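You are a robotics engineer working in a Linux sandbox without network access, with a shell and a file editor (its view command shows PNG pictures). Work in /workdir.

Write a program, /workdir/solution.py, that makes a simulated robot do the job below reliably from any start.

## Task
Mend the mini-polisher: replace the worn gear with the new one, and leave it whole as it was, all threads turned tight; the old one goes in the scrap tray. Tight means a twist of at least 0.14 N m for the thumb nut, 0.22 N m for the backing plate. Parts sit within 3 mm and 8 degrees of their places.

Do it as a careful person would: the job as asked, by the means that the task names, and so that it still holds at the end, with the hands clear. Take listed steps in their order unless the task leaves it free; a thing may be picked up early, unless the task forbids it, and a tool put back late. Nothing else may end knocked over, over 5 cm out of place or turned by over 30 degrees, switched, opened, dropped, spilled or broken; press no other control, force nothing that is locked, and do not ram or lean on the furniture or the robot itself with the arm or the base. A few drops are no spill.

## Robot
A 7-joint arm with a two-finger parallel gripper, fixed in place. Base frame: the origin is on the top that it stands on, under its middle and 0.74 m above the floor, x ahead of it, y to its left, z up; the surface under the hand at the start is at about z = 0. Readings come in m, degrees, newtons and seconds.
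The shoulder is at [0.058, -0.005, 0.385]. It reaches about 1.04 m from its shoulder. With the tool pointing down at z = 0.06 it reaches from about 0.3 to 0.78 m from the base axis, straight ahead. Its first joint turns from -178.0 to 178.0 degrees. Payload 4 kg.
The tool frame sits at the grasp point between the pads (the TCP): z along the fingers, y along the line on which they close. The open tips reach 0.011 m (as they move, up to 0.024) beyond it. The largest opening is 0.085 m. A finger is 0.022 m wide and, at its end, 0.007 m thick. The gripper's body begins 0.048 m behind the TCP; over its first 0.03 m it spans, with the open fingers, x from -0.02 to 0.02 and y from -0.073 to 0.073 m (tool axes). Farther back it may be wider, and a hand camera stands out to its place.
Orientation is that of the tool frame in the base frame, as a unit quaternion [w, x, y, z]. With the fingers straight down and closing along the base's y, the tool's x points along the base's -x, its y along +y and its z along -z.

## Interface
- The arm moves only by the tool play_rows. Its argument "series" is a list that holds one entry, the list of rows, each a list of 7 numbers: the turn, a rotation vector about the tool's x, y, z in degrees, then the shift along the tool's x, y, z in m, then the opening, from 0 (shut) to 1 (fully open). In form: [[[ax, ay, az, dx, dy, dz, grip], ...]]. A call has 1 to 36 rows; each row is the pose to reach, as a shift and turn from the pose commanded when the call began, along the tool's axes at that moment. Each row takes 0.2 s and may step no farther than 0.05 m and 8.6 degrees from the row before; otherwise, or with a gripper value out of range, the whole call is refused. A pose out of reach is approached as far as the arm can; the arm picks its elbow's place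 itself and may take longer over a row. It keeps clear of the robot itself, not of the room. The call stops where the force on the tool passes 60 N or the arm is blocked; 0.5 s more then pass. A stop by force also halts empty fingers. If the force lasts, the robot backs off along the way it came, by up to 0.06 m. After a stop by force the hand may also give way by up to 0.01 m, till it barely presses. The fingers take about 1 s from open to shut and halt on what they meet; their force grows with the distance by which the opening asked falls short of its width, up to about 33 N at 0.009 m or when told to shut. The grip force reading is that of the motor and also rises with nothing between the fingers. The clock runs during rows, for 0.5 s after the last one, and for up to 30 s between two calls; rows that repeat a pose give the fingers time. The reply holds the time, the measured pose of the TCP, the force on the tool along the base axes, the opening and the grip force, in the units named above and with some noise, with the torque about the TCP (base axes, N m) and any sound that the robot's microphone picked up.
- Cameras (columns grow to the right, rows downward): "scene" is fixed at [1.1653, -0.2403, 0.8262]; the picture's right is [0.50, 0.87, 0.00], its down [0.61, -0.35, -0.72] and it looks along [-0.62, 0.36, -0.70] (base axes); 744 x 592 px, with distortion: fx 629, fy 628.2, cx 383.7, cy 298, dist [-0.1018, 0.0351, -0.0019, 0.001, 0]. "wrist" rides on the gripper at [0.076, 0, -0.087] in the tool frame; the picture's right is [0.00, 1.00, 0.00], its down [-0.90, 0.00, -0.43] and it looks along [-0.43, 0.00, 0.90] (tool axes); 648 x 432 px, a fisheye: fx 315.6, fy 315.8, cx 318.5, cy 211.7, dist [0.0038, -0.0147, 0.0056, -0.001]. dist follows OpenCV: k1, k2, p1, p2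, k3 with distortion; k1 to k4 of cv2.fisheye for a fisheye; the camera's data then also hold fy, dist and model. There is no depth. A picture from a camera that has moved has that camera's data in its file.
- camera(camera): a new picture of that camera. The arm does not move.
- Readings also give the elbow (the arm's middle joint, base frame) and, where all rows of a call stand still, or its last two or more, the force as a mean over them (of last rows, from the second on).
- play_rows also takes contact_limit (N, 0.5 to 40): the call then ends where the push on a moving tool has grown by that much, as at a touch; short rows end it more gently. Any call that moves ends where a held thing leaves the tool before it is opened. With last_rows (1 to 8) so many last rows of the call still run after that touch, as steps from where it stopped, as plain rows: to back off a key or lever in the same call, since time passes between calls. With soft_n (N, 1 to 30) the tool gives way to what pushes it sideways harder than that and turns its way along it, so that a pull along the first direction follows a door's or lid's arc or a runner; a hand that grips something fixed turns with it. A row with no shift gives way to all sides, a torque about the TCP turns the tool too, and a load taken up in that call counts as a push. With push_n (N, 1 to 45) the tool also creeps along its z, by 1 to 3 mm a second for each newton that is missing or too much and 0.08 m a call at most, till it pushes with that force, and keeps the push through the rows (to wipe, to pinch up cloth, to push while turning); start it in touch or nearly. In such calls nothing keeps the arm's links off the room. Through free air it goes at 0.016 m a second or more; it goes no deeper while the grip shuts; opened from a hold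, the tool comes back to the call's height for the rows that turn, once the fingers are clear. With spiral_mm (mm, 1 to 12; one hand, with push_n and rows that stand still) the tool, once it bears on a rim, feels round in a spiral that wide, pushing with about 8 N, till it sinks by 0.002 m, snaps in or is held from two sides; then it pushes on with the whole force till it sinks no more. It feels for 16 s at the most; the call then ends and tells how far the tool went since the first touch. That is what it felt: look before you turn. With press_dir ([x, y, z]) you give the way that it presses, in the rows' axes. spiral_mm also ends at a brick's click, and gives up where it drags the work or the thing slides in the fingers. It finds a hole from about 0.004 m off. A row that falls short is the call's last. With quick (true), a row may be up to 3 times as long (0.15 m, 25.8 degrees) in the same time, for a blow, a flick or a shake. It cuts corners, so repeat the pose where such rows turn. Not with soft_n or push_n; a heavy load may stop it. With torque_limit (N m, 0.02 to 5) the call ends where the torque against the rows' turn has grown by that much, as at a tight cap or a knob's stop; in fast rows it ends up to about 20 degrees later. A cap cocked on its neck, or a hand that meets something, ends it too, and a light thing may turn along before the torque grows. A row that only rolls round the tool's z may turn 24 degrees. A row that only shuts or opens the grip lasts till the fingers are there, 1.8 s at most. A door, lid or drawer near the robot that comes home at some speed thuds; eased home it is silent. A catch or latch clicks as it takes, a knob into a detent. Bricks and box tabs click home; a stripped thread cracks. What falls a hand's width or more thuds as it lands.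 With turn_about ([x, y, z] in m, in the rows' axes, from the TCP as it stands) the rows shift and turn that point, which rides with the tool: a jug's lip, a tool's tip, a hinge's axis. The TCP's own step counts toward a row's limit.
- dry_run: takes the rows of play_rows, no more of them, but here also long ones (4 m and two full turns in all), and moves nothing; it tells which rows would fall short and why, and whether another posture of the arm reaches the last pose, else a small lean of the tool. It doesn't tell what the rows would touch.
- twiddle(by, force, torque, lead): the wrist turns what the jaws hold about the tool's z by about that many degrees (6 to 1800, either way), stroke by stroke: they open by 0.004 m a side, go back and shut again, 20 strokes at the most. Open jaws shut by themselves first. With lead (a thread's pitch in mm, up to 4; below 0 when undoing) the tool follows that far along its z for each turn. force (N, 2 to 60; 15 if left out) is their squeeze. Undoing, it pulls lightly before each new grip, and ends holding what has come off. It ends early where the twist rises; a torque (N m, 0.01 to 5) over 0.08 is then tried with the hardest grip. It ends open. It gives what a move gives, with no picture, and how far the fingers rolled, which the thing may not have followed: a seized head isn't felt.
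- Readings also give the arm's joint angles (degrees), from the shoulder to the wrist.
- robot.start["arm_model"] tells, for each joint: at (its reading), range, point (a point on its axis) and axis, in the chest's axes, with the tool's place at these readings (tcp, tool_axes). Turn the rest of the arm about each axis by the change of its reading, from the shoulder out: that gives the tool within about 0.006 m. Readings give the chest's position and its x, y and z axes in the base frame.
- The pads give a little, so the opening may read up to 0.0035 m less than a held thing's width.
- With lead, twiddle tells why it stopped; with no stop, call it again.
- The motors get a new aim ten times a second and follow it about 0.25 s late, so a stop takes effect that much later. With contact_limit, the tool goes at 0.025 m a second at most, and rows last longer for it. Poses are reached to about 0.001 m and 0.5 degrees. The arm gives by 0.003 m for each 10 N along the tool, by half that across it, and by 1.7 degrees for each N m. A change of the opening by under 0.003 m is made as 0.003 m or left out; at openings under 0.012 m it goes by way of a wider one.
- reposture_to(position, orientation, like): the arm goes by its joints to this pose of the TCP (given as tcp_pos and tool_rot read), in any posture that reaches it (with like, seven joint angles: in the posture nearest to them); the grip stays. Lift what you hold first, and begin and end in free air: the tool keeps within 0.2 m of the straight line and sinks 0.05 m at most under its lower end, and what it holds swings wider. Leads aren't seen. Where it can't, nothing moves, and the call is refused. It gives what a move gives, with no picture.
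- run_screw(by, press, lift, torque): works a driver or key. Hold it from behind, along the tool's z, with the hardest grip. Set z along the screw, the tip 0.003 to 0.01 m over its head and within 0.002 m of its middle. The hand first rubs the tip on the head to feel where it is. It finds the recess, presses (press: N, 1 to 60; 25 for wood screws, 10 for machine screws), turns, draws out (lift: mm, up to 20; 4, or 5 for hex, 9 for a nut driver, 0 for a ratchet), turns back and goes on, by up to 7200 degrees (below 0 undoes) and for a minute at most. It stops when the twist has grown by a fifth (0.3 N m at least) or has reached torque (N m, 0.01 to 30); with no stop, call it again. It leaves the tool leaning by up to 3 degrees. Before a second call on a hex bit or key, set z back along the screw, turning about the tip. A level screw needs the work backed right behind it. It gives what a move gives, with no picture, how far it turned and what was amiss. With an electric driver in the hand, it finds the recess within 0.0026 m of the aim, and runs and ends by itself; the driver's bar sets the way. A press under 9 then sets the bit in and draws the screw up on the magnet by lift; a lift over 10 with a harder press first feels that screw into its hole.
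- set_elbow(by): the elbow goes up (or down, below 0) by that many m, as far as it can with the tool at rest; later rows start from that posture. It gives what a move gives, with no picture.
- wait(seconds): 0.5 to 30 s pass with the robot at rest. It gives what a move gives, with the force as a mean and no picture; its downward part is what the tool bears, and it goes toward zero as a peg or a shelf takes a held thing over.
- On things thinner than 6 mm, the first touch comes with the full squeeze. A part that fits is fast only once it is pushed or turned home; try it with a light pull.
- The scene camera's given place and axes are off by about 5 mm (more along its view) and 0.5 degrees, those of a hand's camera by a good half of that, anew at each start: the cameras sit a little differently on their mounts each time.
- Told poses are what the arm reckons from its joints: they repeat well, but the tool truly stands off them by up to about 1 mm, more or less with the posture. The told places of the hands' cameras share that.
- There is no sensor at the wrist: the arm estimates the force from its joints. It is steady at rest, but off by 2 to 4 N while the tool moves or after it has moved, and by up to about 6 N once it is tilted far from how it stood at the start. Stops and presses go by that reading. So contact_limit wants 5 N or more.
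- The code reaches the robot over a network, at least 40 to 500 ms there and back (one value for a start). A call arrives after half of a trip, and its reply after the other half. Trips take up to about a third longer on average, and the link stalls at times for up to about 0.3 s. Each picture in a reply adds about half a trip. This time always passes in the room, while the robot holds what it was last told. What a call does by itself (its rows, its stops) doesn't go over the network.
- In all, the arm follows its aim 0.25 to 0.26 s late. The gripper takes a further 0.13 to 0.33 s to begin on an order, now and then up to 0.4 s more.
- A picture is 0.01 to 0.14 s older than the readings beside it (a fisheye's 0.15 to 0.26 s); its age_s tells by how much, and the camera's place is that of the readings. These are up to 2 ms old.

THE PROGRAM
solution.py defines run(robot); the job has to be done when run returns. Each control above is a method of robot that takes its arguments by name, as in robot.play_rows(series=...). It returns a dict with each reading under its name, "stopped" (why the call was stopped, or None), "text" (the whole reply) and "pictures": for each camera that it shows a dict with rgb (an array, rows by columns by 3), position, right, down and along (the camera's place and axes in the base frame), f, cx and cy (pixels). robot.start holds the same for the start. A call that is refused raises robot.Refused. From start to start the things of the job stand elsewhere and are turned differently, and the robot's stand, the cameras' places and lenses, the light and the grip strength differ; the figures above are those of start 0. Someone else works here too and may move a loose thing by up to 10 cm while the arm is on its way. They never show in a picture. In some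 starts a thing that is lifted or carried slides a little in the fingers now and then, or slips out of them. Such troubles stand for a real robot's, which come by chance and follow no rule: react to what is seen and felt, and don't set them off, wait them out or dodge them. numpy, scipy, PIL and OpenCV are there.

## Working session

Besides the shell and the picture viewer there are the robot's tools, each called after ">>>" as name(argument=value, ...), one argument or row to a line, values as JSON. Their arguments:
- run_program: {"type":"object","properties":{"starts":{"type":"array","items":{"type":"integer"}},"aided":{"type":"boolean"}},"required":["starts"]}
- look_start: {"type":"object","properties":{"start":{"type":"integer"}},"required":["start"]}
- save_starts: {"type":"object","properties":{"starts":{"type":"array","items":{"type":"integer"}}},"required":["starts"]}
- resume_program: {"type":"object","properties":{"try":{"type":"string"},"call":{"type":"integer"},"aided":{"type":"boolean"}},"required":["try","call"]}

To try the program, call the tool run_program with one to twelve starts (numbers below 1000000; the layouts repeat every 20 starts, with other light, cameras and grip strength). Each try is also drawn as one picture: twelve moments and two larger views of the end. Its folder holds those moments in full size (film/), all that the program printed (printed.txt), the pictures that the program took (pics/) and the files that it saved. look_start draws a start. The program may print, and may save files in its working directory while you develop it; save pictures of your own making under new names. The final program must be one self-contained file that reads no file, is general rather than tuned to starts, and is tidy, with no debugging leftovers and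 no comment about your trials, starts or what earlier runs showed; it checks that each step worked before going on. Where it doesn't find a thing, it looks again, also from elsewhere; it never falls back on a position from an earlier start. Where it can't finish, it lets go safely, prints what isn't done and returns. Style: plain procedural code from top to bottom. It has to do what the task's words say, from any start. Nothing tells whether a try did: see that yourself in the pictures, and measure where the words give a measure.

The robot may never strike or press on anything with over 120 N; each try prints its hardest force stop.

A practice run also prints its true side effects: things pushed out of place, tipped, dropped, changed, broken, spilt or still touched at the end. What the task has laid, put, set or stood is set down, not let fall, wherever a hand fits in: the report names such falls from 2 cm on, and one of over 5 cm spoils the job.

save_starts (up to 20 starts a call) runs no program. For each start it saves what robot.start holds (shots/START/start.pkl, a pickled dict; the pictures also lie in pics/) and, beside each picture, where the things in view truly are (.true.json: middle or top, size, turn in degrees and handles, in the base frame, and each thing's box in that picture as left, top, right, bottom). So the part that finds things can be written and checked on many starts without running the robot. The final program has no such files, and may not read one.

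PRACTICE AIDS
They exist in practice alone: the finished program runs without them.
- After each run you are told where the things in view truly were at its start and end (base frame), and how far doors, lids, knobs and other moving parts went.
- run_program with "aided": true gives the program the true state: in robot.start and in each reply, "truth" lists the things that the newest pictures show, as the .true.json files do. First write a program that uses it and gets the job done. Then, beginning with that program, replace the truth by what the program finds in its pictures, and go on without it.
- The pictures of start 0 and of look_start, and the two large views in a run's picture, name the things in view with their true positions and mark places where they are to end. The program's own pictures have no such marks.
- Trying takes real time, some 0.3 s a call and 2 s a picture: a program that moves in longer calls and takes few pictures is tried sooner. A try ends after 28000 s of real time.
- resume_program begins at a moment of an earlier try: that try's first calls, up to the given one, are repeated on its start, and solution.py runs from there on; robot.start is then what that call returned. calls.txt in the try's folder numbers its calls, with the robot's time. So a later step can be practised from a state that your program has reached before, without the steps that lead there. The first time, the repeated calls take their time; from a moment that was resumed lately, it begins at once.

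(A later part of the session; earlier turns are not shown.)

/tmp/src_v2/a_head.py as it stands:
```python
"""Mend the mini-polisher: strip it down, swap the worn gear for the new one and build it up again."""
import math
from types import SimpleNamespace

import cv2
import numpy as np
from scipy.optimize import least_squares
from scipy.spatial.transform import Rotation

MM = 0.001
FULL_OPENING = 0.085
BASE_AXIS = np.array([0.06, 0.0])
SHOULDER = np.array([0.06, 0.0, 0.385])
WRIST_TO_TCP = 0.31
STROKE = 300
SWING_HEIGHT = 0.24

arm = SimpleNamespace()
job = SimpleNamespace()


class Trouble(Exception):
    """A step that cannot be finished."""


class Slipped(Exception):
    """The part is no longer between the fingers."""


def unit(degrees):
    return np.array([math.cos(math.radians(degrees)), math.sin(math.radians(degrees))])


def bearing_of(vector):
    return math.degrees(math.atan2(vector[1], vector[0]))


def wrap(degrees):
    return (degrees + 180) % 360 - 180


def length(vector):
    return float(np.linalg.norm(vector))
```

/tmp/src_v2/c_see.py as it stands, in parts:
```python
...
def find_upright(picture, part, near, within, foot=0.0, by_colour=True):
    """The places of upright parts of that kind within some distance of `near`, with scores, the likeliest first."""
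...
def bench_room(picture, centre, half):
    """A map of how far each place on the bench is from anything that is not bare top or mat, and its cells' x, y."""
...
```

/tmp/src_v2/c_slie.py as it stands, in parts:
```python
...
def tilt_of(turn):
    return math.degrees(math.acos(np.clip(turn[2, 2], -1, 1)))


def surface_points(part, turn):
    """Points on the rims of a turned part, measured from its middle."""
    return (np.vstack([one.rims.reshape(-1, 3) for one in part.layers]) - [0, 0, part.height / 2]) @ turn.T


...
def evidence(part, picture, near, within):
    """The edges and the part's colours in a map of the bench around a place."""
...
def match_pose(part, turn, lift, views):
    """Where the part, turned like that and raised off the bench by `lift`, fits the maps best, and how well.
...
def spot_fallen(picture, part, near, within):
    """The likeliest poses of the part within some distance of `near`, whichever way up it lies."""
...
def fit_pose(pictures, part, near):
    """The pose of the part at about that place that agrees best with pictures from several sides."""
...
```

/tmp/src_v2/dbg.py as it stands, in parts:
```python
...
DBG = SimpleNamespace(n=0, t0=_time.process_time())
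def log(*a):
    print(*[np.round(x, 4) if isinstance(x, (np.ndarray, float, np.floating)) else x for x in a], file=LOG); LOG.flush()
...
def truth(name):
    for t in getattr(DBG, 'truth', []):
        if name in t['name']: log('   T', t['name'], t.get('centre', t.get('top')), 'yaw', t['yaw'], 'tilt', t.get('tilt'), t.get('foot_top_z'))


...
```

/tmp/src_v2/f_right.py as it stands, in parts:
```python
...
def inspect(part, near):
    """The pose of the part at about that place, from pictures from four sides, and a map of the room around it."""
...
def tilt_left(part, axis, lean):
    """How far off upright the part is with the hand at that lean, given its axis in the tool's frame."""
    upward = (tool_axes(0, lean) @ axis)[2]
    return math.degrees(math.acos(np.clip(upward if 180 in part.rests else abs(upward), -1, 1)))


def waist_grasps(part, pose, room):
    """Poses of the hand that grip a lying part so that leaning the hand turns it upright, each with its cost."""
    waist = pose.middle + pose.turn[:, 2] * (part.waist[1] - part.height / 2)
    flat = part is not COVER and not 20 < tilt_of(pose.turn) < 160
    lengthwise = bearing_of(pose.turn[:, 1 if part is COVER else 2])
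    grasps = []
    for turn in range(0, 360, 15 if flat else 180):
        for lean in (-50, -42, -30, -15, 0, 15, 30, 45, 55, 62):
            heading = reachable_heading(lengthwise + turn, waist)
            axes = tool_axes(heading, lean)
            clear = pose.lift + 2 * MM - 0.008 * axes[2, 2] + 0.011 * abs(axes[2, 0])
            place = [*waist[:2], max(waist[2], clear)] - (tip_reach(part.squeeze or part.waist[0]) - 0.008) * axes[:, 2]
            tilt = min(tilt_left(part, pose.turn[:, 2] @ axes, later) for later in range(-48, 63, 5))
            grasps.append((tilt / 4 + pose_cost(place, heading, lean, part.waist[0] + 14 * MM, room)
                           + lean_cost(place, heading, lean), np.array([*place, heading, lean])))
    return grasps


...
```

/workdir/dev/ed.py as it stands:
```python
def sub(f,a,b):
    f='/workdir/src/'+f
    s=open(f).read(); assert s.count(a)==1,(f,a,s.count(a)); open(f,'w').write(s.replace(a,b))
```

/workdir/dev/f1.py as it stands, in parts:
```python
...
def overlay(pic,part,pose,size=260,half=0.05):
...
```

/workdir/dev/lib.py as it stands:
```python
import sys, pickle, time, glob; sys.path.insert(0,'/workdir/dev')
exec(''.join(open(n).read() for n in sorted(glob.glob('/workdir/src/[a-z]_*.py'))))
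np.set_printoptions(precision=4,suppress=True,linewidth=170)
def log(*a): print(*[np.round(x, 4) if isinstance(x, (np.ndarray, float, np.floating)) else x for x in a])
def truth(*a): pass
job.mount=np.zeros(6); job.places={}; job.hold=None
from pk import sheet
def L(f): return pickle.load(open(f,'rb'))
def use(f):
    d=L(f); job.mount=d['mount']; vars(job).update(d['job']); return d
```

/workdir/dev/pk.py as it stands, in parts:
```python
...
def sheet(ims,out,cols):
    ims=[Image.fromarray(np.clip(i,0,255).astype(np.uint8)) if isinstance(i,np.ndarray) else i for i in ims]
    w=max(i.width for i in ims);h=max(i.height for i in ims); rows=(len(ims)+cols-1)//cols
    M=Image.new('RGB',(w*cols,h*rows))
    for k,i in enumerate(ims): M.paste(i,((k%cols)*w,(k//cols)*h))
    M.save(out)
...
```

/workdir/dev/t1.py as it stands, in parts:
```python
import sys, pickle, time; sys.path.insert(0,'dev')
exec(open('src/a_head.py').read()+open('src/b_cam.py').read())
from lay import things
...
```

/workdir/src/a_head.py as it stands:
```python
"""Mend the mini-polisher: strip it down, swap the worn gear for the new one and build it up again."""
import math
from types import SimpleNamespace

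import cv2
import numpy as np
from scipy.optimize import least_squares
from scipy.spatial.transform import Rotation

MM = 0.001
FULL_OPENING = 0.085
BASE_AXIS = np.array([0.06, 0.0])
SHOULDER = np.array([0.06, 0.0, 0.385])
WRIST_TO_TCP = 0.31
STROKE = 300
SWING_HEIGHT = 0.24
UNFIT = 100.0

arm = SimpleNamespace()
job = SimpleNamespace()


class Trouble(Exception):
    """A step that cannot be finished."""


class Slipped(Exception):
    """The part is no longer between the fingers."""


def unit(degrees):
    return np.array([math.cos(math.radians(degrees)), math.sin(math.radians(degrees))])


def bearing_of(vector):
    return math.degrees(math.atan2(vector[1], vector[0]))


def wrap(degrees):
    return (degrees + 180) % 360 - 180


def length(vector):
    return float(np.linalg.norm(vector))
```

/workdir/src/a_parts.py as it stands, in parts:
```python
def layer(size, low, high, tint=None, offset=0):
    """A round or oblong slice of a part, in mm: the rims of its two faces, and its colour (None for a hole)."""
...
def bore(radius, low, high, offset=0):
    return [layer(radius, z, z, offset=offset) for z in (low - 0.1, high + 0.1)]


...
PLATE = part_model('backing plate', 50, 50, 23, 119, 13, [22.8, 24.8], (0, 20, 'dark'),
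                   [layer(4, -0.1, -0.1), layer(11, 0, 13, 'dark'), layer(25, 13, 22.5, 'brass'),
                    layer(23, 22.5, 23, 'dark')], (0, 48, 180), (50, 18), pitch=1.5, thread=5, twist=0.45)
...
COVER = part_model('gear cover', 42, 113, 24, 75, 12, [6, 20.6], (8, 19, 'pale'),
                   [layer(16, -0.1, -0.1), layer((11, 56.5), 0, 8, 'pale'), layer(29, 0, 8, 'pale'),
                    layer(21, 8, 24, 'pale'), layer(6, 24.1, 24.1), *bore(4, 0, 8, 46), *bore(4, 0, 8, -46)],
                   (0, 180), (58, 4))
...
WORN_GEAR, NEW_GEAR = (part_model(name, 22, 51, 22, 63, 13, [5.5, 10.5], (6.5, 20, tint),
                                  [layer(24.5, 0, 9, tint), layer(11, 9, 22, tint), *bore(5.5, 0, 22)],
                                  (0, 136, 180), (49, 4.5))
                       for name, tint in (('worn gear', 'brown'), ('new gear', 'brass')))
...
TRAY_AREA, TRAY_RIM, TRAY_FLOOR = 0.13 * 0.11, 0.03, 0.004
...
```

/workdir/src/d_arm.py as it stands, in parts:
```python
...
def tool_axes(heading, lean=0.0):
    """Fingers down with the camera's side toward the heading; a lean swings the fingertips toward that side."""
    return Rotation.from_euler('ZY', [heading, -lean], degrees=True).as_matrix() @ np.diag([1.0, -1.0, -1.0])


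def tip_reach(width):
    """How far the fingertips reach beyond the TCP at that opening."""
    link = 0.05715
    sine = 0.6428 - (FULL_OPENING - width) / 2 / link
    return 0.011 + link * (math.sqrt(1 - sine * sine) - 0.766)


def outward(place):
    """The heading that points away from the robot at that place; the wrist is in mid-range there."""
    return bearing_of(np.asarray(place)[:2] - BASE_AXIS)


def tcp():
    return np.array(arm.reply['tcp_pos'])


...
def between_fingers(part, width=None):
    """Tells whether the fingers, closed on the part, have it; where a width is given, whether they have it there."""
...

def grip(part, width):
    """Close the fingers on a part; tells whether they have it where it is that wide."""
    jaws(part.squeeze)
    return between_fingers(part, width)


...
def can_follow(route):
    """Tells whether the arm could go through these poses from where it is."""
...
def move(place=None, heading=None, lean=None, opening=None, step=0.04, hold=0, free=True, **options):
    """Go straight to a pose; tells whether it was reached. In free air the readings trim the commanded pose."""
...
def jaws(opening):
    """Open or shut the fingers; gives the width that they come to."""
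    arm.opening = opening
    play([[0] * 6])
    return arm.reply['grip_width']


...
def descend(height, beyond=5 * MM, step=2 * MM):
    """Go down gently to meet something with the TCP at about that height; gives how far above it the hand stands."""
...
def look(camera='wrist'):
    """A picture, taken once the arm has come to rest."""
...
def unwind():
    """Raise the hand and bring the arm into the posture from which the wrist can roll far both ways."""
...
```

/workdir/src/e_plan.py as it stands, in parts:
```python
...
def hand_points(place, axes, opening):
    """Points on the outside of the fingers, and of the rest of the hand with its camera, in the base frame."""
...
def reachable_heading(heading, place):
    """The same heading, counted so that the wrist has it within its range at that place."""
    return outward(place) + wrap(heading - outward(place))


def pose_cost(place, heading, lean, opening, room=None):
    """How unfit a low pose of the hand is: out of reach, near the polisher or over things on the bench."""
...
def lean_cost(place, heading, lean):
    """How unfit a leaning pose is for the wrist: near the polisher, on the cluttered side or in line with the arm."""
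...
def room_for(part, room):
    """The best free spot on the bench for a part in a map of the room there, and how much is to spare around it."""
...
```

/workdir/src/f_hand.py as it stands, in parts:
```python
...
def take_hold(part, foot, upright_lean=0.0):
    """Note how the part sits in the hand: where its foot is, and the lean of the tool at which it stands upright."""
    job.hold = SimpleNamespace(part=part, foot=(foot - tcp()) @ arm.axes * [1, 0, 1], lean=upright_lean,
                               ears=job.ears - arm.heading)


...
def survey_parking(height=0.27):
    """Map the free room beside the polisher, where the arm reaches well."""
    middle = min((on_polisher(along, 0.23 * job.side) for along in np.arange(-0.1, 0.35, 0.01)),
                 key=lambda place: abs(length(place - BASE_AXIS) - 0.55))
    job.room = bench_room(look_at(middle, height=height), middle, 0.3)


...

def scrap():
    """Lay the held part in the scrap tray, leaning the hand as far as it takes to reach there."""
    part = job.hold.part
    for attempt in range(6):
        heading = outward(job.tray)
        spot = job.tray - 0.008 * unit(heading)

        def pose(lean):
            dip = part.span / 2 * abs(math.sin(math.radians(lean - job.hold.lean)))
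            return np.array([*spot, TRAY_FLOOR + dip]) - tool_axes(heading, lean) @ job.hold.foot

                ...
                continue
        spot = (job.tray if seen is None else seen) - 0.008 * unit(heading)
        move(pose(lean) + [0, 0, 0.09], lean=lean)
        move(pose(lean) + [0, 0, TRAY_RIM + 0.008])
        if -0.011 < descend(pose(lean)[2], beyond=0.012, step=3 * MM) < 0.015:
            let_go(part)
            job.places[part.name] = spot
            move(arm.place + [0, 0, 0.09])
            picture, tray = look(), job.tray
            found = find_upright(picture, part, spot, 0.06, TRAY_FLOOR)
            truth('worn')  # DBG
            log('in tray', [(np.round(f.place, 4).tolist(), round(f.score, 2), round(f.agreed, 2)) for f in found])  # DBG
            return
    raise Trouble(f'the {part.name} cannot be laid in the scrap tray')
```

```bash
cd /workdir; python3 - <<'E'
s=open('src/f_right.py').read()
i=s.index('def waist_grasps')
s=s[:i]+'''def wide_opening(part):
    return math.hypot(part.waist[0], part.height) + 12 * MM


def waist_grasps(part, pose, room):
    """Poses of the hand that grip a lying part, each with its cost. Cheap are those from which leaning the hand turns
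    it upright; the others only serve to get it out of a tight corner."""
    waist = pose.middle + pose.turn[:, 2] * (part.waist[1] - part.height / 2)
    lengthwise = bearing_of(pose.turn[:, 1 if part is COVER else 2])
    grasps = []
    for turn in range(0, 360, 15):
        askew = abs(wrap(2 * turn)) / 2
        if part is COVER and askew > 45:
            continue
        for lean in (-50, -42, -30, -15, 0, 15, 30, 45, 55, 62):
            heading = reachable_heading(lengthwise + turn, waist)
            axes = tool_axes(heading, lean)
            axis = pose.turn[:, 2] @ axes
            tilt = min(tilt_left(part, axis, later) for later in range(-48, 63, 5)) if squarely_held(axis) else 120
            cost = tilt / 4 + (askew / 10 if part is COVER else 0)
            clear = pose.lift + 2 * MM - 0.008 * axes[2, 2] + 0.011 * abs(axes[2, 0])
            for height in (max(waist[2], clear), clear + BASE_PLATE):
                place = [*waist[:2], height] - (tip_reach(part.squeeze or part.waist[0]) - 0.008) * axes[:, 2]
                if height - clear < pose.middle[2] + waist[2] - pose.lift - 4 * MM:
                    grasps.append((cost + 1000 * abs(height - waist[2]) / 4 + lean_cost(place, heading, lean)
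                                   + pose_cost(place, heading, lean, wide_opening(part), room),
                                   np.array([*place, heading, lean])))
    return grasps
'''
open('/tmp/draft.py','w').write(s)
E
grep -n "BASE_PLATE\|POLISHER_BLOCKS" src/*.py; cat truth_list.txt | head -40
```

```text
src/a_parts.py:57:POLISHER_BLOCKS = [(-0.06, 0.25, 0.05, 0.01), (-0.035, 0.27, 0.035, 0.095), (-0.012, 0.012, 0.058, 0.11),
src/e_plan.py:19:    for start, end, half_width, top in POLISHER_BLOCKS:
== 0 [0.4392, 0.1353, 0.3834] [0.0, -0.001, 1.0, 0.001] [-22.4, 25.0, -61.0, 92.7, 22.4, 75.6, 138.2] [ 1.1653 -0.2403  0.8262] [-0.0, -0.0, 0.3849]
    ('new gear', (0.313, 0.261, 0.011)) [0.051, 0.051, 0.022] 82.0 [0.0, 0.022] ['sb', 'wb']
    ('gear cover', (0.49, 0.14, 0.087)) [0.058, 0.113, 0.024] 0.0 [0.075, 0.099] ['sb', 'wb']
    ('grease seal', (0.49, 0.14, 0.103)) [0.027, 0.027, 0.008] 0.0 [0.099, 0.107] ['sb', 'w']
    ('dust collar', (0.49, 0.14, 0.113)) [0.032, 0.032, 0.012] 0.0 [0.107, 0.119] ['sb', 'w']
    ('foam pad', (0.49, 0.14, 0.154)) [0.056, 0.056, 0.022] 0.0 [0.143, 0.165] ['sb', 'wb']
    ('thumb nut', (0.49, 0.094, 0.096)) [0.022, 0.022, 0.026] 0.0 [0.083, 0.109] ['sb', 'wb']
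    ('thumb nut', (0.49, 0.186, 0.096)) [0.022, 0.022, 0.026] 0.0 [0.083, 0.109] ['sb', 'wb']
    ('backing plate', (0.49, 0.14, 0.13)) [0.05, 0.05, 0.023] 0.0 [0.119, 0.142] ['sb', 'w']
    ('scrap tray', (0.855, 0.21, 0.004)) [0.124, 0.104] 0.0 None ['s', 'w']
    ('leaflet', (0.586, 0.409, 0.133)) [0.42, 0.193, 0.265] 2.0 [0.0, 0.265] ['sb', 'wb']
== 1 [0.5227, 0.167, 0.4017] [0.0, 0.0, 1.0, 0.0] [-4.6, 31.6, -43.1, 72.9, 21.1, 83.3, 143.5] [1.0635 0.0583 0.8706] [-0.0, 0.0002, 0.3848]
    ('new gear', (0.584, 0.441, 0.011)) [0.051, 0.051, 0.022] -116.0 [0.0, 0.022] ['sb', 'wb']
    ('gear cover', (0.39, 0.24, 0.087)) [0.058, 0.113, 0.024] 0.0 [0.075, 0.099] ['sb', 'wb']
    ('grease seal', (0.39, 0.24, 0.103)) [0.027, 0.027, 0.008] 0.0 [0.099, 0.107] ['sb', 'w']
    ('dust collar', (0.39, 0.24, 0.113)) [0.032, 0.032, 0.012] 0.0 [0.107, 0.119] ['sb', 'w']
    ('foam pad', (0.39, 0.24, 0.154)) [0.056, 0.056, 0.022] 0.0 [0.143, 0.165] ['sb', 'wb']
    ('thumb nut', (0.39, 0.194, 0.096)) [0.022, 0.022, 0.026] 0.0 [0.083, 0.109] ['sb', 'wb']
    ('thumb nut', (0.39, 0.286, 0.096)) [0.022, 0.022, 0.026] 0.0 [0.083, 0.109] ['sb', 'wb']
    ('backing plate', (0.39, 0.24, 0.13)) [0.05, 0.05, 0.023] 0.0 [0.119, 0.142] ['sb', 'w']
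    ('scrap tray', (0.755, 0.31, 0.004)) [0.124, 0.104] 0.0 None ['s', 'w']
== 2 [0.4569, 0.2946, 0.4001] [0.0, -0.001, 1.0, 0.0] [29.8, 26.5, -10.9, 73.6, 4.9, 80.3, 139.6] [ 1.5135 -0.1198  0.8325] [0.0002, -0.0, 0.385]
    ('new gear', (0.361, 0.396, 0.011)) [0.051, 0.051, 0.022] -33.0 [0.0, 0.022] ['sb', 'wb']
    ('gear cover', (0.39, 0.29, 0.087)) [0.058, 0.113, 0.024] 0.0 [0.075, 0.099] ['sb', 'wb']
    ('grease seal', (0.39, 0.29, 0.103)) [0.027, 0.027, 0.008] 0.0 [0.099, 0.107] ['sb', 'w']
    ('dust collar', (0.39, 0.29, 0.113)) [0.032, 0.032, 0.012] 0.0 [0.107, 0.119] ['sb', 'w']
    ('foam pad', (0.39, 0.29, 0.154)) [0.056, 0.056, 0.022] 0.0 [0.143, 0.165] ['sb', 'wb']
    ('thumb nut', (0.39, 0.244, 0.096)) [0.022, 0.022, 0.026] 0.0 [0.083, 0.109] ['sb', 'wb']
    ('thumb nut', (0.39, 0.336, 0.096)) [0.022, 0.022, 0.026] 0.0 [0.083, 0.109] ['sb', 'wb']
    ('backing plate', (0.39, 0.29, 0.13)) [0.05, 0.05, 0.023] 0.0 [0.119, 0.142] ['sb', 'w']
    ('scrap tray', (0.755, 0.36, 0.004)) [0.124, 0.104] 0.0 None ['s', 'w']
    ('leaflet', (0.374, 0.561, 0.133)) [0.42, 0.193, 0.265] 4.0 [0.0, 0.265] ['sb', 'wb']
== 3 [0.2537, 0.3832, 0.4386] [0.0, 0.0, 1.0, 0.0] [59.9, 16.4, -4.3, 81.1, 1.2, 82.6, 115.9] [ 1.233  -0.2412  0.8677] [-0.0001, 0.0, 0.3849]
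    ('new gear', (0.309, -0.028, 0.011)) [0.051, 0.051, 0.022] -80.0 [0.0, 0.022] ['sb', 'wb']
    ('gear cover', (0.49, 0.19, 0.087)) [0.058, 0.113, 0.024] 0.0 [0.075, 0.099] ['sb', 'wb']
    ('grease seal', (0.49, 0.19, 0.103)) [0.027, 0.027, 0.008] 0.0 [0.099, 0.107] ['sb', 'w']
    ('dust collar', (0.49, 0.19, 0.113)) [0.032, 0.032, 0.012] 0.0 [0.107, 0.119] ['sb', 'w']
    ('foam pad', (0.49, 0.19, 0.154)) [0.056, 0.056, 0.022] 0.0 [0.143, 0.165] ['sb', 'w']
    ('thumb nut', (0.49, 0.144, 0.096)) [0.022, 0.022, 0.026] 0.0 [0.083, 0.109] ['sb', 'w']
    ('thumb nut', (0.49, 0.236, 0.096)) [0.022, 0.022, 0.026] 0.0 [0.083, 0.109] ['sb', 'wb']
```

```bash
cd /workdir; python3 - <<'E'
s=open('src/f_right.py').read()
i=s.index('def waist_grasps')
s=s[:i]+'''def turns_with_lean(axis):
    """Tells whether a part with this axis in the tool's frame lies squarely across the line on which the jaws close."""
    return abs(axis[1]) < 0.2


def wide_opening(part):
    return math.hypot(part.waist[0], part.height) + 12 * MM


def waist_grasps(part, pose, room):
    """Poses of the hand that grip a lying part, each with its cost. Cheap are those from which leaning the hand turns
    the part upright; the others serve to get it out of a tight corner."""
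    waist = pose.middle + pose.turn[:, 2] * (part.waist[1] - part.height / 2)
    lengthwise = bearing_of(pose.turn[:, 1 if part is COVER else 2])
    grasps = []
    for turn, lean in itertools.product(range(0, 360, 15), (-50, -42, -30, -15, 0, 15, 30, 45, 55, 62)):
        heading = reachable_heading(lengthwise + turn, waist)
        axes = tool_axes(heading, lean)
        axis = pose.turn[:, 2] @ axes
        tilt = min(tilt_left(part, axis, later) for later in range(-48, 63, 5)) if turns_with_lean(axis) else 120
        off_ears = abs(wrap(2 * turn)) / 2 if part is COVER else 0
        lowest = pose.lift + 2 * MM - 0.008 * axes[2, 2] + 0.011 * abs(axes[2, 0])
        for higher in (0, 4) if off_ears <= 45 else ():
            place = ([*waist[:2], max(waist[2], lowest + higher * MM)]
                     - (tip_reach(part.squeeze or part.waist[0]) - 0.008) * axes[:, 2])
            grasps.append((tilt / 4 + off_ears / 10 + higher + lean_cost(place, heading, lean)
                           + pose_cost(place, heading, lean, wide_opening(part), room),
                           np.array([*place, heading, lean])))
    return grasps


def righting_poses(part, turn, spot):
    """Poses of the hand that rest the held part on that spot, with their costs; `turn` is its turn in the hand."""
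    width = arm.reply['grip_width']
    points = job.hold.foot + surface_points(part, turn)
    squarely = turns_with_lean(turn[:, 2]) and between_fingers(part, part.waist[0])
    poses = []
    for heading, lean in itertools.product(outward(spot) + np.arange(-150, 151, 15),
                                           [*range(-60, 64, 4), job.hold.lean] if squarely else [job.hold.lean]):
        axes = tool_axes(heading, lean)
        lowest = min((points @ axes[2]).min(), hand_points(0, axes, width)[0][:, 2].min() - 1 * MM)
        place = np.array([*(spot - (axes @ job.hold.foot)[:2]), -lowest])
        poses.append((tilt_left(part, turn[:, 2], lean) / 4 + pose_cost(place, heading, lean, width, job.room)
                      + lean_cost(place, heading, lean), np.array([*place, heading, lean])))
    return poses


def route_to(pose):
    """The way down to a low pose, on which the hand leans fully only above that place."""
    here, there = [*arm.place[:2], SWING_HEIGHT, arm.heading], [*pose[:2], SWING_HEIGHT, pose[3]]
    return [[*here, arm.lean], [*here, np.clip(arm.lean, -25, 25)], [*there, np.clip(pose[4], -25, 25)],
            [*there, pose[4]], pose + [0, 0, 0.07, 0, 0]]


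def swing_down(choices, slack):
    """Bring the hand down to the cheapest pose that it can reach; tells whether it came within `slack` of one."""
    choices = sorted((choice for choice in choices if choice[0] < 0.7 * UNFIT), key=lambda choice: choice[0])
    for _ in range(4):
        if not choices:
            break
        best = {}
        for cost, pose in choices:
            best.setdefault((round(pose[3]), round(pose[4] / 20)), pose) if cost < choices[0][0] + 12 else None
        pose = next((pose for pose in best.values() if can_follow(route_to(pose) + [pose])), None)
        if pose is not None:
            log('RIGHT pose', pose, 'cost', [cost for cost, other in choices if other is pose])  # DBG
            if (all(move(stop[:3], *stop[3:]) for stop in route_to(pose))
                    and descend(pose[2], beyond=0, step=4 * MM) < slack):
                return True
        failed = list(best.values()) if pose is None else [pose]
        unwind()
    return False
'''
open('/tmp/draft.py','w').write(s)
E
```

```text
(no output)
```

```bash
cd /workdir; python3 - <<'E'
s=open('/tmp/draft.py').read()
i=s.index('def swing_down')
s=s[:i]+'''def swing_down(choices, slack):
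    """Bring the hand down to the cheapest pose that it can reach; tells whether it came within `slack` of one."""
    poses = [pose for cost, pose in sorted(choices, key=lambda choice: choice[0]) if cost < 0.7 * UNFIT]
    for attempt in range(3 if poses else 0):
        if attempt:
            unwind()
        pose = next((pose for pose in poses[:30 + 60 * attempt] if can_follow(route_to(pose) + [pose])), None)
        if pose is None:
            continue
        log('RIGHT pose', np.round(pose, 3).tolist(), 'cost', [round(cost, 1) for cost, other in choices if other is pose])  # DBG
        if all(move(stop[:3], *stop[3:]) for stop in route_to(pose)) and descend(pose[2], 0, 4 * MM) < slack:
            return True
        poses = [other for other in poses if abs(other[3] - pose[3]) > 20 or abs(other[4] - pose[4]) > 12]
    return False


def stand_up(part, near):
    """If the part lies at that place, carry it to a free spot and set it down there as upright as the wrist allows.
    Tells whether it was there; one that lay upside down needs this twice."""
    pose, room = inspect(part, near)
    if pose.score < 0.32:
        return False
    job.places[part.name] = pose.middle[:2]
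    survey_parking()
    jaws(wide_opening(part))
    try:
        if swing_down(waist_grasps(part, pose, room), 5 * MM) and grip(part):
            take_hold(part, pose.middle, arm.lean)
            turn, spot = arm.axes.T @ pose.turn, room_for(part, job.room)[0]
            if not swing_down(righting_poses(part, turn, spot), 12 * MM):
                raise Trouble(f'the {part.name} cannot be stood up')
            log('RIGHT released at tilt', tilt_left(part, turn[:, 2], arm.lean), spot)  # DBG
            job.hold, job.places[part.name] = None, spot
    except Slipped:
        log('SLIPPED while righting', part.name)  # DBG
        job.places[part.name] = tcp()[:2]
    jaws(wide_opening(part))
    unwind()
    return True
'''
open('src/f_right.py','w').write(s)
exec(open('/workdir/dev/ed.py').read())
sub('d_arm.py','def grip(part, width):\n    """Close the fingers on a part; tells whether they have it where it is that wide."""','def grip(part, width=None):\n    """Close the fingers on a part; tells whether they have it."""')
sub('a_head.py','import math\n','import itertools\nimport math\n')
sub('f_hand.py','''            picture, tray = look(), job.tray
            found = find_upright(picture, part, spot, 0.06, TRAY_FLOOR)
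            truth('worn')  # DBG
            log('in tray', [(np.round(f.place, 4).tolist(), round(f.score, 2), round(f.agreed, 2)) for f in found])  # DBG
            return
''','''            if not lies_in_tray(part):
                raise Slipped
            return
''')
sub('f_hand.py','''def scrap():''','''def lies_in_tray(part):
    picture = look()
    upright = find_upright(picture, part, job.tray, 0.045, TRAY_FLOOR)
    truth('worn')  # DBG
    log('in tray', [(np.round(f.place, 4).tolist(), round(f.score, 2), round(f.agreed, 2)) for f in upright])  # DBG
    return (any(seen.score > 0.45 for seen in upright)
            or any(pose.score > 0.28 for pose in spot_fallen(picture, part, job.tray, 0.0)))


def scrap():''')
E
cat > /tmp/t2.py <<'E'
exec(open('dev/f1.py').read().split("if __name__")[0])
ds=[use(f'runs/033_start9/{n:04d}_look_at.pkl') for n in (39,42,45,48)]
pics=[d['picture'] for d in ds]
near=np.array([0.1882,0.2527])
for r in (21.5,22,22.5,23,23.5,24.5):
    part=NEW_GEAR; part.layers[0]=layer(r,0,9,'brass')
    views=[evidence(part,p,near,0.014) for p in pics]
    up=match_pose(part,np.eye(3),0,views)
    pose=fit_pose(pics,part,near); print(r,round(up.score,3),pose.middle,round(tilt_of(pose.turn)),round(pose.score,3))
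E
python3 /tmp/t2.py; grep -n -B14 "^POSE worn" runs/033_start*/log.txt | grep -E "PIC|POSE|T worn"
```

```text
21.5 0.532 [0.1762 0.2535 0.0126] 4 0.552
22 0.518 [0.1818 0.2503 0.0137] 163 0.527
22.5 0.477 [0.1826 0.2503 0.014 ] 161 0.519
23 0.467 [0.1826 0.2511 0.0145] 156 0.506
23.5 0.465 [0.1842 0.2527 0.015 ] 156 0.504
24.5 0.49 [0.1834 0.2535 0.0145] 156 0.527
runs/033_start6/log.txt-2320-#1396 PIC 1396_look_at wrist
runs/033_start6/log.txt-2323-#1399 PIC 1399_look_at wrist
runs/033_start6/log.txt-2326-#1402 PIC 1402_look_at wrist
runs/033_start6/log.txt-2329-#1405 PIC 1405_look_at wrist
runs/033_start6/log.txt:2330:POSE worn gear [-0.0922 -0.4508  0.0117] tilt 176 dir 80 lift 0.0 score 0.4024
runs/033_start9/log.txt-1532-#1407 PIC 1407_look_at wrist
runs/033_start9/log.txt-1537-#1410 PIC 1410_look_at wrist
runs/033_start9/log.txt-1539-#1413 PIC 1413_look_at wrist
runs/033_start9/log.txt-1541-#1416 PIC 1416_look_at wrist
runs/033_start9/log.txt-1543-#1419 PIC 1419_look_at wrist
runs/033_start9/log.txt:1544:POSE worn gear [0.4822 0.1087 0.024 ] tilt 98 dir -128 lift 0.0 score 0.3803
```

```bash
cd /workdir; cat > /tmp/t2.py <<'E'
exec(open('dev/f1.py').read().split("if __name__")[0])
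cases=[('033_start9',(39,42,45,48),NEW_GEAR,[0.1882,0.2527]),('033_start6',(1396,1399,1402,1405),WORN_GEAR,[-0.09,-0.448]),('033_start9',(1410,1413,1416,1419),WORN_GEAR,[0.484,0.106])]
ims=[]
for run,ns,part,near in cases:
    ds=[use(f'runs/{run}/{n:04d}_look_at.pkl') for n in ns]
    print([ (t['centre'],t['tilt']) for d in ds for t in d['truth'] or [] if t['name']==part.name][:1])
    pics=[d['picture'] for d in ds]; tint=part.face[2]
    for r,h in ((21.5,10.5),(21.5,11),(22,10.5),(24.5,11)):
        part.layers[0]=layer(r,0,9,tint); part.layers[1]=layer(h,9,22,tint)
        pose=fit_pose(pics,part,np.array(near)); print(r,h,pose.middle,round(tilt_of(pose.turn)),round(bearing_of(pose.turn[:,2])),pose.lift,round(pose.score,3))
        if (r,h)==(21.5,10.5): ims+=[overlay(p,part,pose,220) for p in pics]
sheet(ims,'/tmp/m.png',4)
E
python3 /tmp/t2.py
```

```text
[([0.176, 0.254, 0.011], 0)]
21.5 10.5 [0.177  0.2535 0.0125] 4 -24 0.0 0.574
21.5 11 [0.1762 0.2535 0.0126] 4 19 0.0 0.552
22 10.5 [0.177  0.2535 0.0125] 4 -24 0.0 0.543
24.5 11 [0.1834 0.2535 0.0145] 156 -10 0.0 0.527
[]
21.5 10.5 [-0.0924 -0.452   0.0117] 176 -98 0.0 0.379
21.5 11 [-0.0932 -0.452   0.0121] 174 -156 0.0 0.379
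22 10.5 [-0.0948 -0.4528  0.0136] 170 -142 0.001 0.351
24.5 11 [-0.0924 -0.4512  0.0117] 176 100 0.0 0.403
[]
21.5 10.5 [0.4848 0.1076 0.0278] 108 -136 0.008 0.243
21.5 11 [0.4848 0.1076 0.0281] 109 -135 0.0085 0.237
22 10.5 [0.4832 0.1084 0.0236] 112 -138 0.004 0.228
24.5 11 [0.4824 0.1092 0.024 ] 98 -128 0.0 0.377
```

View /tmp/m.png

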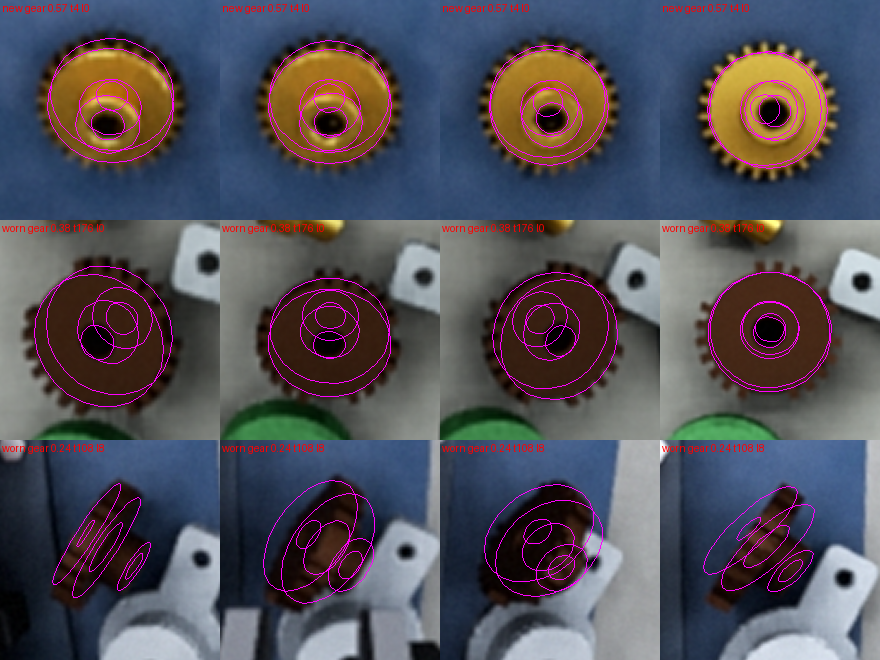

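```bash
cd /workdir; cat > /tmp/t2.py <<'E'
exec(open('dev/f1.py').read().split("if __name__")[0])
cases=[('033_start9',(39,42,45,48),NEW_GEAR,[0.1882,0.2527]),('033_start6',(1396,1399,1402,1405),WORN_GEAR,[-0.09,-0.448]),('033_start9',(1410,1413,1416,1419),WORN_GEAR,[0.484,0.106])]
for run,ns,part,near in cases:
    ds=[use(f'runs/{run}/{n:04d}_look_at.pkl') for n in ns]
    pics=[d['picture'] for d in ds]; tint=part.face[2]
    for R,r,h in ((24.5,21.5,10.5),(25.3,21.5,10.5),(25.3,21,10.5),(24.5,0,10.5)):
        part.layers=[layer(R,0,9,tint),*(layer(r,z,z,tint) for z in (-0.05,9.05) if r),layer(h,9,22,tint),*bore(5.5,0,22)]
        pose=fit_pose(pics,part,np.array(near)); print(R,r,h,pose.middle,round(tilt_of(pose.turn)),round(bearing_of(pose.turn[:,2])),pose.lift,round(pose.score,3))
E
python3 /tmp/t2.py
```

```text
24.5 21.5 10.5 [0.177  0.2535 0.0111] 0 0 0.0 0.546
25.3 21.5 10.5 [0.177  0.2535 0.0111] 0 0 0.0 0.541
25.3 21 10.5 [0.177  0.2535 0.0119] 2 -8 0.0 0.553
24.5 0 10.5 [0.177  0.2535 0.0111] 0 0 0.0 0.539
24.5 21.5 10.5 [-0.0924 -0.4512  0.0111] 180 0 0.0 0.315
25.3 21.5 10.5 [-0.0924 -0.4512  0.0111] 180 -122 0.0 0.338
25.3 21 10.5 [-0.0916 -0.4512  0.0111] 180 0 0.0 0.366
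24.5 0 10.5 [-0.0924 -0.4512  0.0117] 176 80 0.0 0.397
24.5 21.5 10.5 [0.4848 0.1132 0.0181] 144 59 0.003 0.188
25.3 21.5 10.5 [0.484  0.1124 0.015 ] 146 58 0.0 0.185
25.3 21 10.5 [0.484  0.1124 0.015 ] 146 58 0.0 0.184
24.5 0 10.5 [0.4824 0.1092 0.024 ] 98 -128 0.0 0.395
```

```bash
cd /workdir; python3 - <<'E'
exec(open('/workdir/dev/ed.py').read())
sub('a_parts.py',"layer(11, 9, 22, tint)","layer(10.5, 9, 22, tint)")
E
cat dev/mk.py; cat dev/build.py; for s in 9 14; do grep -n -A8 "FLUNG gear cover" runs/033_start$s/log.txt | cut -c1-150; done; grep -n -A6 "FLUNG backing" runs/033_start6/log.txt | cut -c1-150; head -5 runs/033_start9/calls.txt; wc -l runs/033_start9/calls.txt; tail -3 runs/033_start9/log.txt | cut -c1-100
```

```text
"""python3 dev/mk.py RUN STATE_INDEX body.py : build a resume harness with that run's job state"""
import sys,pickle,base64,subprocess
run,idx,body=sys.argv[1:4]
blob=base64.b64encode(open(f'/workdir/runs/{run}/state{int(idx):02d}.pk','rb').read()).decode()
open('/tmp/harness.py','w').write(f'''
def restore(robot, keep_arm=False):
    import base64
    s = pickle.loads(base64.b64decode("{blob}"))
    vars(job).update(s['job']); job.hold = None
    vars(arm).update(s['arm']); arm.robot, arm.reply = robot, robot.start
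    if not keep_arm:
        arm.heading = outward(tcp()) + robot.start['joint angles'][6]; resync(); arm.samples = 5
        arm.opening = robot.start['grip_width']
'''+open(body).read())
subprocess.run(['python3','/workdir/dev/build.py','/tmp/harness.py'])
import sys, glob, re
final = len(sys.argv) > 1 and sys.argv[1] == 'final'
names = sorted(glob.glob('/workdir/src/[a-z]_*.py'))
text = ''
for n in names:
    text += open(n).read()
    if n.endswith('a_parts.py') and not final: text += open('/workdir/src/dbg.py').read()
if final:
    text = ''.join(l for l in text.splitlines(True) if not l.rstrip().endswith('# DBG'))
    text = text.replace('Refused as refusal:', 'Refused:')
for extra in sys.argv[1:]:
    if extra.endswith('.py'): text += '\n\n' + open(extra).read()
compile(text, 'solution.py', 'exec')
open('/workdir/solution.py', 'w').write(text)
print(len(text.splitlines()), 'lines')
1143:FLUNG gear cover
1144-SLIPPED gear cover
1145-#1029 jaws<remove t 1507.6 p [0.4929, 0.0401, 0.2394] a 97.9 F [0.48, 1.35, -1.64] Tz -0.1 w 0.052 gf 0.1 J [-33, -65, 51] 
1146-#1030 roll<travel<feel_on_post t 1509.5 p [0.4929, 0.0407, 0.2398] a 0.2 F [0.4, -0.5, -2.0] Tz -0.12 w 0.052 gf 0.1 J [10, 7, -1] 
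1147-#1031 move<travel<feel_on_post t 1511.8 p [0.3902, 0.1906, 0.1692] a 0.3 F [0.2, 0.4, -1.1] Tz -0.11 w 0.014 gf 0.1 J [33, 5, -24] 
1148-#1032 move<feel_on_post<remove t 1513.0 p [0.3908, 0.1894, 0.1848] a 0.3 F [0.75, 0.13, -0.13] Tz -0.13 w 0.014 gf 0.0 J [34, 5, -25] 
1149-#1033 move<descend<feel_on_post t 1517.0 p [0.3902, 0.1903, 0.1184] a 0.3 F [2.1, -0.4, -1.3] Tz -0.09 w 0.014 gf 0.0 J [32, 4, -24] 
1150-feel gear cover -4.9597
1151-#1034 move<travel<look_at t 1518.2 p [0.3906, 0.1898, 0.2004] a 0.3 F [0.7, 0.9, -2.0] Tz -0.09 w 0.014 gf 0.1 J [34, 6, -25] 
1417:FLUNG gear cover
1418-SLIPPED gear cover
1419-#1085 jaws<remove t 1924.9 p [0.4796, -0.2407, 0.2391] a 68.4 F [2.0, 1.49, 0.6] Tz 0.1 w 0.0524 gf 0.2 J [-64, -62, 60] 
1420-    | hardest press of base, trunk or arm so far: 36 N
1421-#1086 roll<travel<feel_on_post t 1927.1 p [0.4802, -0.2404, 0.2399] a -44.9 F [1.5, -0.1, -1.0] Tz -0.03 w 0.0524 gf 0.0 J [-16, 22, -2] 
1422-    | hardest press of base, trunk or arm so far: 36 N
1423-#1087 move<travel<feel_on_post t 1929.2 p [0.4454, -0.0352, 0.1686] a -45.0 F [3.2, 0.6, 0.2] Tz -0.05 w 0.0143 gf 0.0 J [8, 19, -22] 
1424-    | hardest press of base, trunk or arm so far: 36 N
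1425-#1088 move<feel_on_post<remove t 1930.6 p [0.4455, -0.0354, 0.1844] a -45.0 F [1.92, 0.24, 0.92] Tz 0.03 w 0.0143 gf 0.1 J [9, 20, -23] 
233:FLUNG backing plate
234-SLIPPED backing plate
235-#198 jaws<remove t 310.4 p [0.014, -0.4303, 0.24] a -10.3 F [-0.15, -0.3, -0.31] Tz -0.14 w 0.0602 gf 0.1 J [-100, -5, 83] 
236-#199 move<travel<feel_on_post t 312.4 p [0.1406, -0.4401, 0.169] a -10.6 F [-1.7, -0.7, -0.1] Tz -0.14 w 0.0144 gf 0.1 J [-82, -4, 66] 
237-#200 move<feel_on_post<remove t 313.6 p [0.14, -0.4402, 0.183] a -10.6 F [-1.49, 0.19, -1.69] Tz -0.26 w 0.0144 gf 0.0 J [-83, -4, 66] 
238-#201 move<descend<feel_on_post t 315.4 p [0.1403, -0.4404, 0.1611] a -10.6 F [-0.7, -0.4, 0.1] Tz 0.13 w 0.0144 gf 0.1 J [-82, -4, 66] 
239-feel backing plate -5.2597
1 4.1 s play_rows
2 7.1 s play_rows
3 8.2 s wait
4 8.3 s camera
5 9.9 s play_rows
1470 runs/033_start9/calls.txt
#1466 move<travel<look_at t 2143.4 p [0.5807, -0.0406, 0.2695] a 0.2 F [0.9, 0.1, -1.0] Tz -0.05 w 0
#1468 PIC 1468_look_at wrist
#1470 PIC 1470_run scene
```

```bash
cd /workdir; grep -l "hardest press" runs/*/log.txt; n=$(grep -n -m1 "hardest press" runs/033_start14/log.txt | cut -d: -f1); sed -n "$((n-9)),$((n+3))p" runs/033_start14/log.txt | cut -c1-230; grep "hardest press" runs/033_start14/log.txt | grep -o "so far: [0-9]* N" | uniq; cat runs/033_start14/*.txt | grep -i -E "side effect|touch" | head
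```

```text
runs/027_start30/log.txt
runs/033_start14/log.txt
#850 jaws<unscrew<take_off t 1528.0 p [0.4776, -0.0029, 0.1275] a -150.5 F [2.68, 1.81, 0.09] Tz 0.04 w 0.0211 gf 35.8 J [36, 57, -96] 
#851 roll<unscrew<take_off t 1532.6 p [0.4776, -0.0029, 0.1281] a 150.0 F [1.2, 4.1, -0.8] Tz 0.08 w 0.0211 gf 35.9 J [-35, -55, 97] 
#852 move<shove<holds_on_thread t 1534.0 p [0.4794, -0.0029, 0.1338] a 149.7 F [2.81, 2.19, -1.25] Tz -0.02 w 0.0211 gf 36.1 J [-35, -55, 98] 
#853 move<take_off<remove t 1535.1 p [0.4778, -0.0027, 0.1481] a 149.8 F [2.5, 1.6, 0.6] Tz -0.01 w 0.0211 gf 35.5 J [-36, -57, 99] 
#854 move<travel<fling t 1536.4 p [0.4779, -0.0031, 0.2199] a 149.7 F [1.9, 0.9, 0.4] Tz -0.07 w 0.0211 gf 35.5 J [-40, -64, 106] 
#855 roll<travel<fling t 1538.5 p [0.4776, -0.0029, 0.2206] a 44.9 F [3.3, 1.4, -0.4] Tz 0.0 w 0.0211 gf 35.5 J [12, 17, 57] 
#856 move<travel<fling t 1541.4 p [0.5132, -0.2592, 0.2202] a 44.7 F [2.0, 4.2, -1.0] Tz -0.04 w 0.0211 gf 35.5 J [-20, 17, 85] 
#857 move<fling<remove t 1545.3 p [0.5144, -0.2591, 0.2202] a 44.8 F [1.4, 3.0, 0.7] Tz -0.15 w 0.0211 gf 36.0 J [-77, -30, 151] 
#858 move<fling<remove t 1546.5 p [0.5144, -0.2602, 0.1752] a 44.9 F [0.1, 1.6, 0.2] Tz -0.11 w 0.0211 gf 35.6 J [-76, -30, 151] 
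    | the forearm leant on something, up to 36 N / hardest press of base, trunk or arm so far: 35 N
#859 jaws<fling<remove t 1548.6 p [0.5146, -0.2606, 0.1753] a 44.8 F [-0.51, 1.14, 0.79] Tz -0.15 w 0.0853 gf 0.0 J [-76, -30, 152] 
    | the forearm leant on something, up to 36 N / heard: thud / hardest press of base, trunk or arm so far: 36 N
#860 move<fling<remove t 1550.5 p [0.5143, -0.2601, 0.239] a 44.9 F [-1.9, 1.5, 0.4] Tz -0.24 w 0.0853 gf 0.0 J [-78, -30, 151] 
so far: 35 N
so far: 36 N
```

```bash
cd /workdir; grep -n -E "^(=====|FLUNG|SLIP|POSE|RIGHT|TROUBLE|plan)" runs/033_start6/log.txt | sed -n 8,24p | cut -c1-140; sed -n 240,252p runs/033_start6/log.txt | cut -c1-120;  sed -n '198p' runs/033_start6/calls.txt; sed -n '1029p' runs/033_start9/calls.txt; sed -n '1085p' runs/033_start14/calls.txt
```

```text
136:RIGHT pose [-5.710e-02 -5.845e-01  2.480e-02 -2.100e+02 -5.000e+01] cost 19.2821
162:RIGHT pose [-5.50000e-02 -4.28000e-01  3.59000e-02 -4.30179e+01  5.70000e+01] cost 20.9577
170:RIGHT released at tilt 73.0 [-0.0418 -0.4403]
183:plan foam pad -74.9188 0 0.575
203:===== backing plate
233:FLUNG backing plate
234:SLIPPED backing plate
264:POSE backing plate [ 0.1812 -0.3584  0.0189] tilt 53 dir -25 lift 0.0 score 0.8406
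272:RIGHT pose [  0.18    -0.3578   0.0341 -24.9585  30.    ] cost 72.0253
311:POSE backing plate [ 0.182  -0.3584  0.0187] tilt 52 dir -25 lift 0.0 score 0.8443
319:RIGHT pose [  0.1807  -0.3578   0.034  -25.0465  30.    ] cost 71.705
359:POSE backing plate [ 0.1812 -0.3584  0.019 ] tilt 53 dir -25 lift 0.0 score 0.8512
367:RIGHT pose [  0.18    -0.3578   0.0342 -24.9585  30.    ] cost 72.0253
406:POSE backing plate [ 0.182  -0.3584  0.0184] tilt 51 dir -25 lift 0.0 score 0.8481
414:RIGHT pose [  0.1807  -0.3578   0.0338 -24.5111  30.    ] cost 71.7082
454:POSE backing plate [ 0.1812 -0.3584  0.019 ] tilt 53 dir -25 lift 0.0 score 0.8371
462:RIGHT pose [ 1.918000e-01 -3.633000e-01  3.420000e-02 -2.049585e+02  3.000000e+01] cost 72.1158
#202 move<travel<look_at t 316.4 p [0.1397, -0.4402, 0.2001] a -10.6 F [-1.0, -0.6, 0.0] Tz -0.22 w 0.0144 gf 0.1 J [-83
#203 roll<travel<look_at t 318.2 p [0.1406, -0.4406, 0.2007] a -90.0 F [-0.8, -1.1, -2.0] Tz -0.07 w 0.0144 gf 0.0 J [-4
#204 move<travel<look_at t 319.6 p [0.0138, -0.4007, 0.2002] a -89.9 F [-0.6, -0.2, -0.7] Tz 0.01 w 0.0144 gf 0.0 J [-62
#206 PIC 0206_look_at wrist
   T backing plate [0.182, -0.358, 0.015] yaw 46.0 tilt 48 [-0.017, 0.047]
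spot backing plate []
#207 move<travel<look_at t 322.4 p [0.0139, -0.4, 0.3001] a -89.8 F [-0.7, -0.8, -1.6] Tz -0.03 w 0.0144 gf 0.1 J [-55, 
#208 roll<travel<look_at t 324.3 p [0.0143, -0.4003, 0.2999] a 179.9 F [-1.6, 0.4, 0.1] Tz -0.13 w 0.0144 gf 0.0 J [-45,
#209 move<travel<look_at t 325.3 p [0.0442, -0.4302, 0.2997] a -179.7 F [-1.0, -1.5, 0.1] Tz -0.11 w 0.0144 gf 0.1 J [-4
#211 PIC 0211_look_at wrist
   T backing plate [0.182, -0.358, 0.015] yaw 46.0 tilt 48 [-0.017, 0.047]
spot backing plate [([0.1008, -0.4795], 0.33, 0.15)]
fallen? backing plate [ 0.1356 -0.244   0.0115] 180 0.3722
198 310.4 s play_rows
1029 1507.6 s play_rows
1085 1924.9 s play_rows
```

```bash
cd /workdir; cat > /tmp/t3.py <<'E'
exec(open('dev/f1.py').read().split("if __name__")[0])
import re
ims=[]
for run,idx,part,line in (('033_start6',1,PLATE,'POSE backing'),('033_start9',6,COVER,'POSE gear cover'),('033_start14',6,COVER,'POSE gear cover')):
    lines=open(f'runs/{run}/log.txt').read().split('\n'); k=next(i for i,l in enumerate(lines) if l.startswith(line))
    ns=[l.split()[2] for l in lines[:k] if ' PIC ' in l][-4:]; nx=[l.split()[2] for l in lines[k:] if ' PIC ' in l][0]
    vars(job).update(L(f'runs/{run}/state{idx:02d}.pk')['job'])
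    pics=[use(f'runs/{run}/{n}.pkl')['picture'] for n in ns]
    near=np.array([float(x) for x in re.findall(r'-?\d+\.\d+',lines[k])[:2]])
    pose=fit_pose(pics,part,near); room=bench_room(use(f'runs/{run}/{nx}.pkl')['picture'],near,0.2)
    t=time.time(); g=sorted(waist_grasps(part,pose,room),key=lambda c:c[0])
    print(run,pose.middle,[(near-job.spindle)@unit(job.heading+a) for a in (0,90)],job.heading,job.side,round(tilt_of(pose.turn)),pose.lift,time.time()-t)
    for c,p in g[:5]: print('  ',round(c,1),p)
    ims+=[overlay(p,part,pose,300,0.09) for p in pics]
sheet(ims,'/tmp/m.png',4)
E
python3 /tmp/t3.py
```

```text
033_start6 [ 0.1812 -0.3584  0.0189] [np.float64(-0.0814883099202848), np.float64(0.04123342339434386)] -89.91876202019799 -1 53 0.0 0.13771867752075195
   30.7 [  0.1865  -0.3573   0.0354  80.0415 -15.    ]
   31.2 [  0.1873  -0.3575   0.0354  65.0415 -15.    ]
   31.5 [  0.1881  -0.358    0.0354  50.0415 -15.    ]
   32.2 [  0.1887  -0.3587   0.0354  35.0415 -15.    ]
   34.7 [  0.1865  -0.3573   0.0354  80.0415 -15.    ]
033_start9 [0.4643 0.1152 0.0161] [np.float64(0.0743696179564847), np.float64(-0.0752929352842726)] 0.12656042444956433 -1 8 0.0 0.1519160270690918
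   8.8 [  0.4661   0.1108   0.0243 -74.6833 -30.    ]
   9.0 [  0.4686   0.1094   0.0235 120.3167  45.    ]
   9.4 [  0.4661   0.1108   0.0243 105.3167  30.    ]
   9.9 [  0.4667   0.1085   0.0235 105.3167  45.    ]
   12.8 [  0.4661   0.1108   0.0283 -74.6833 -30.    ]
033_start14 [ 0.4547 -0.1539  0.0121] [np.float64(0.09037503123977864), np.float64(-0.07750281495972183)] -45.029544373847024 -1 180 0.0 0.15260767936706543
   43.7 [   0.4491   -0.1552    0.03   -167.      -30.    ]
   47.5 [ 0.4491 -0.1552  0.03   13.     30.    ]
   47.7 [   0.4491   -0.1552    0.03   -167.      -30.    ]
   51.5 [ 0.4491 -0.1552  0.03   13.     30.    ]
   55.6 [ 0.4468 -0.1557  0.0282 13.     45.    ]
```

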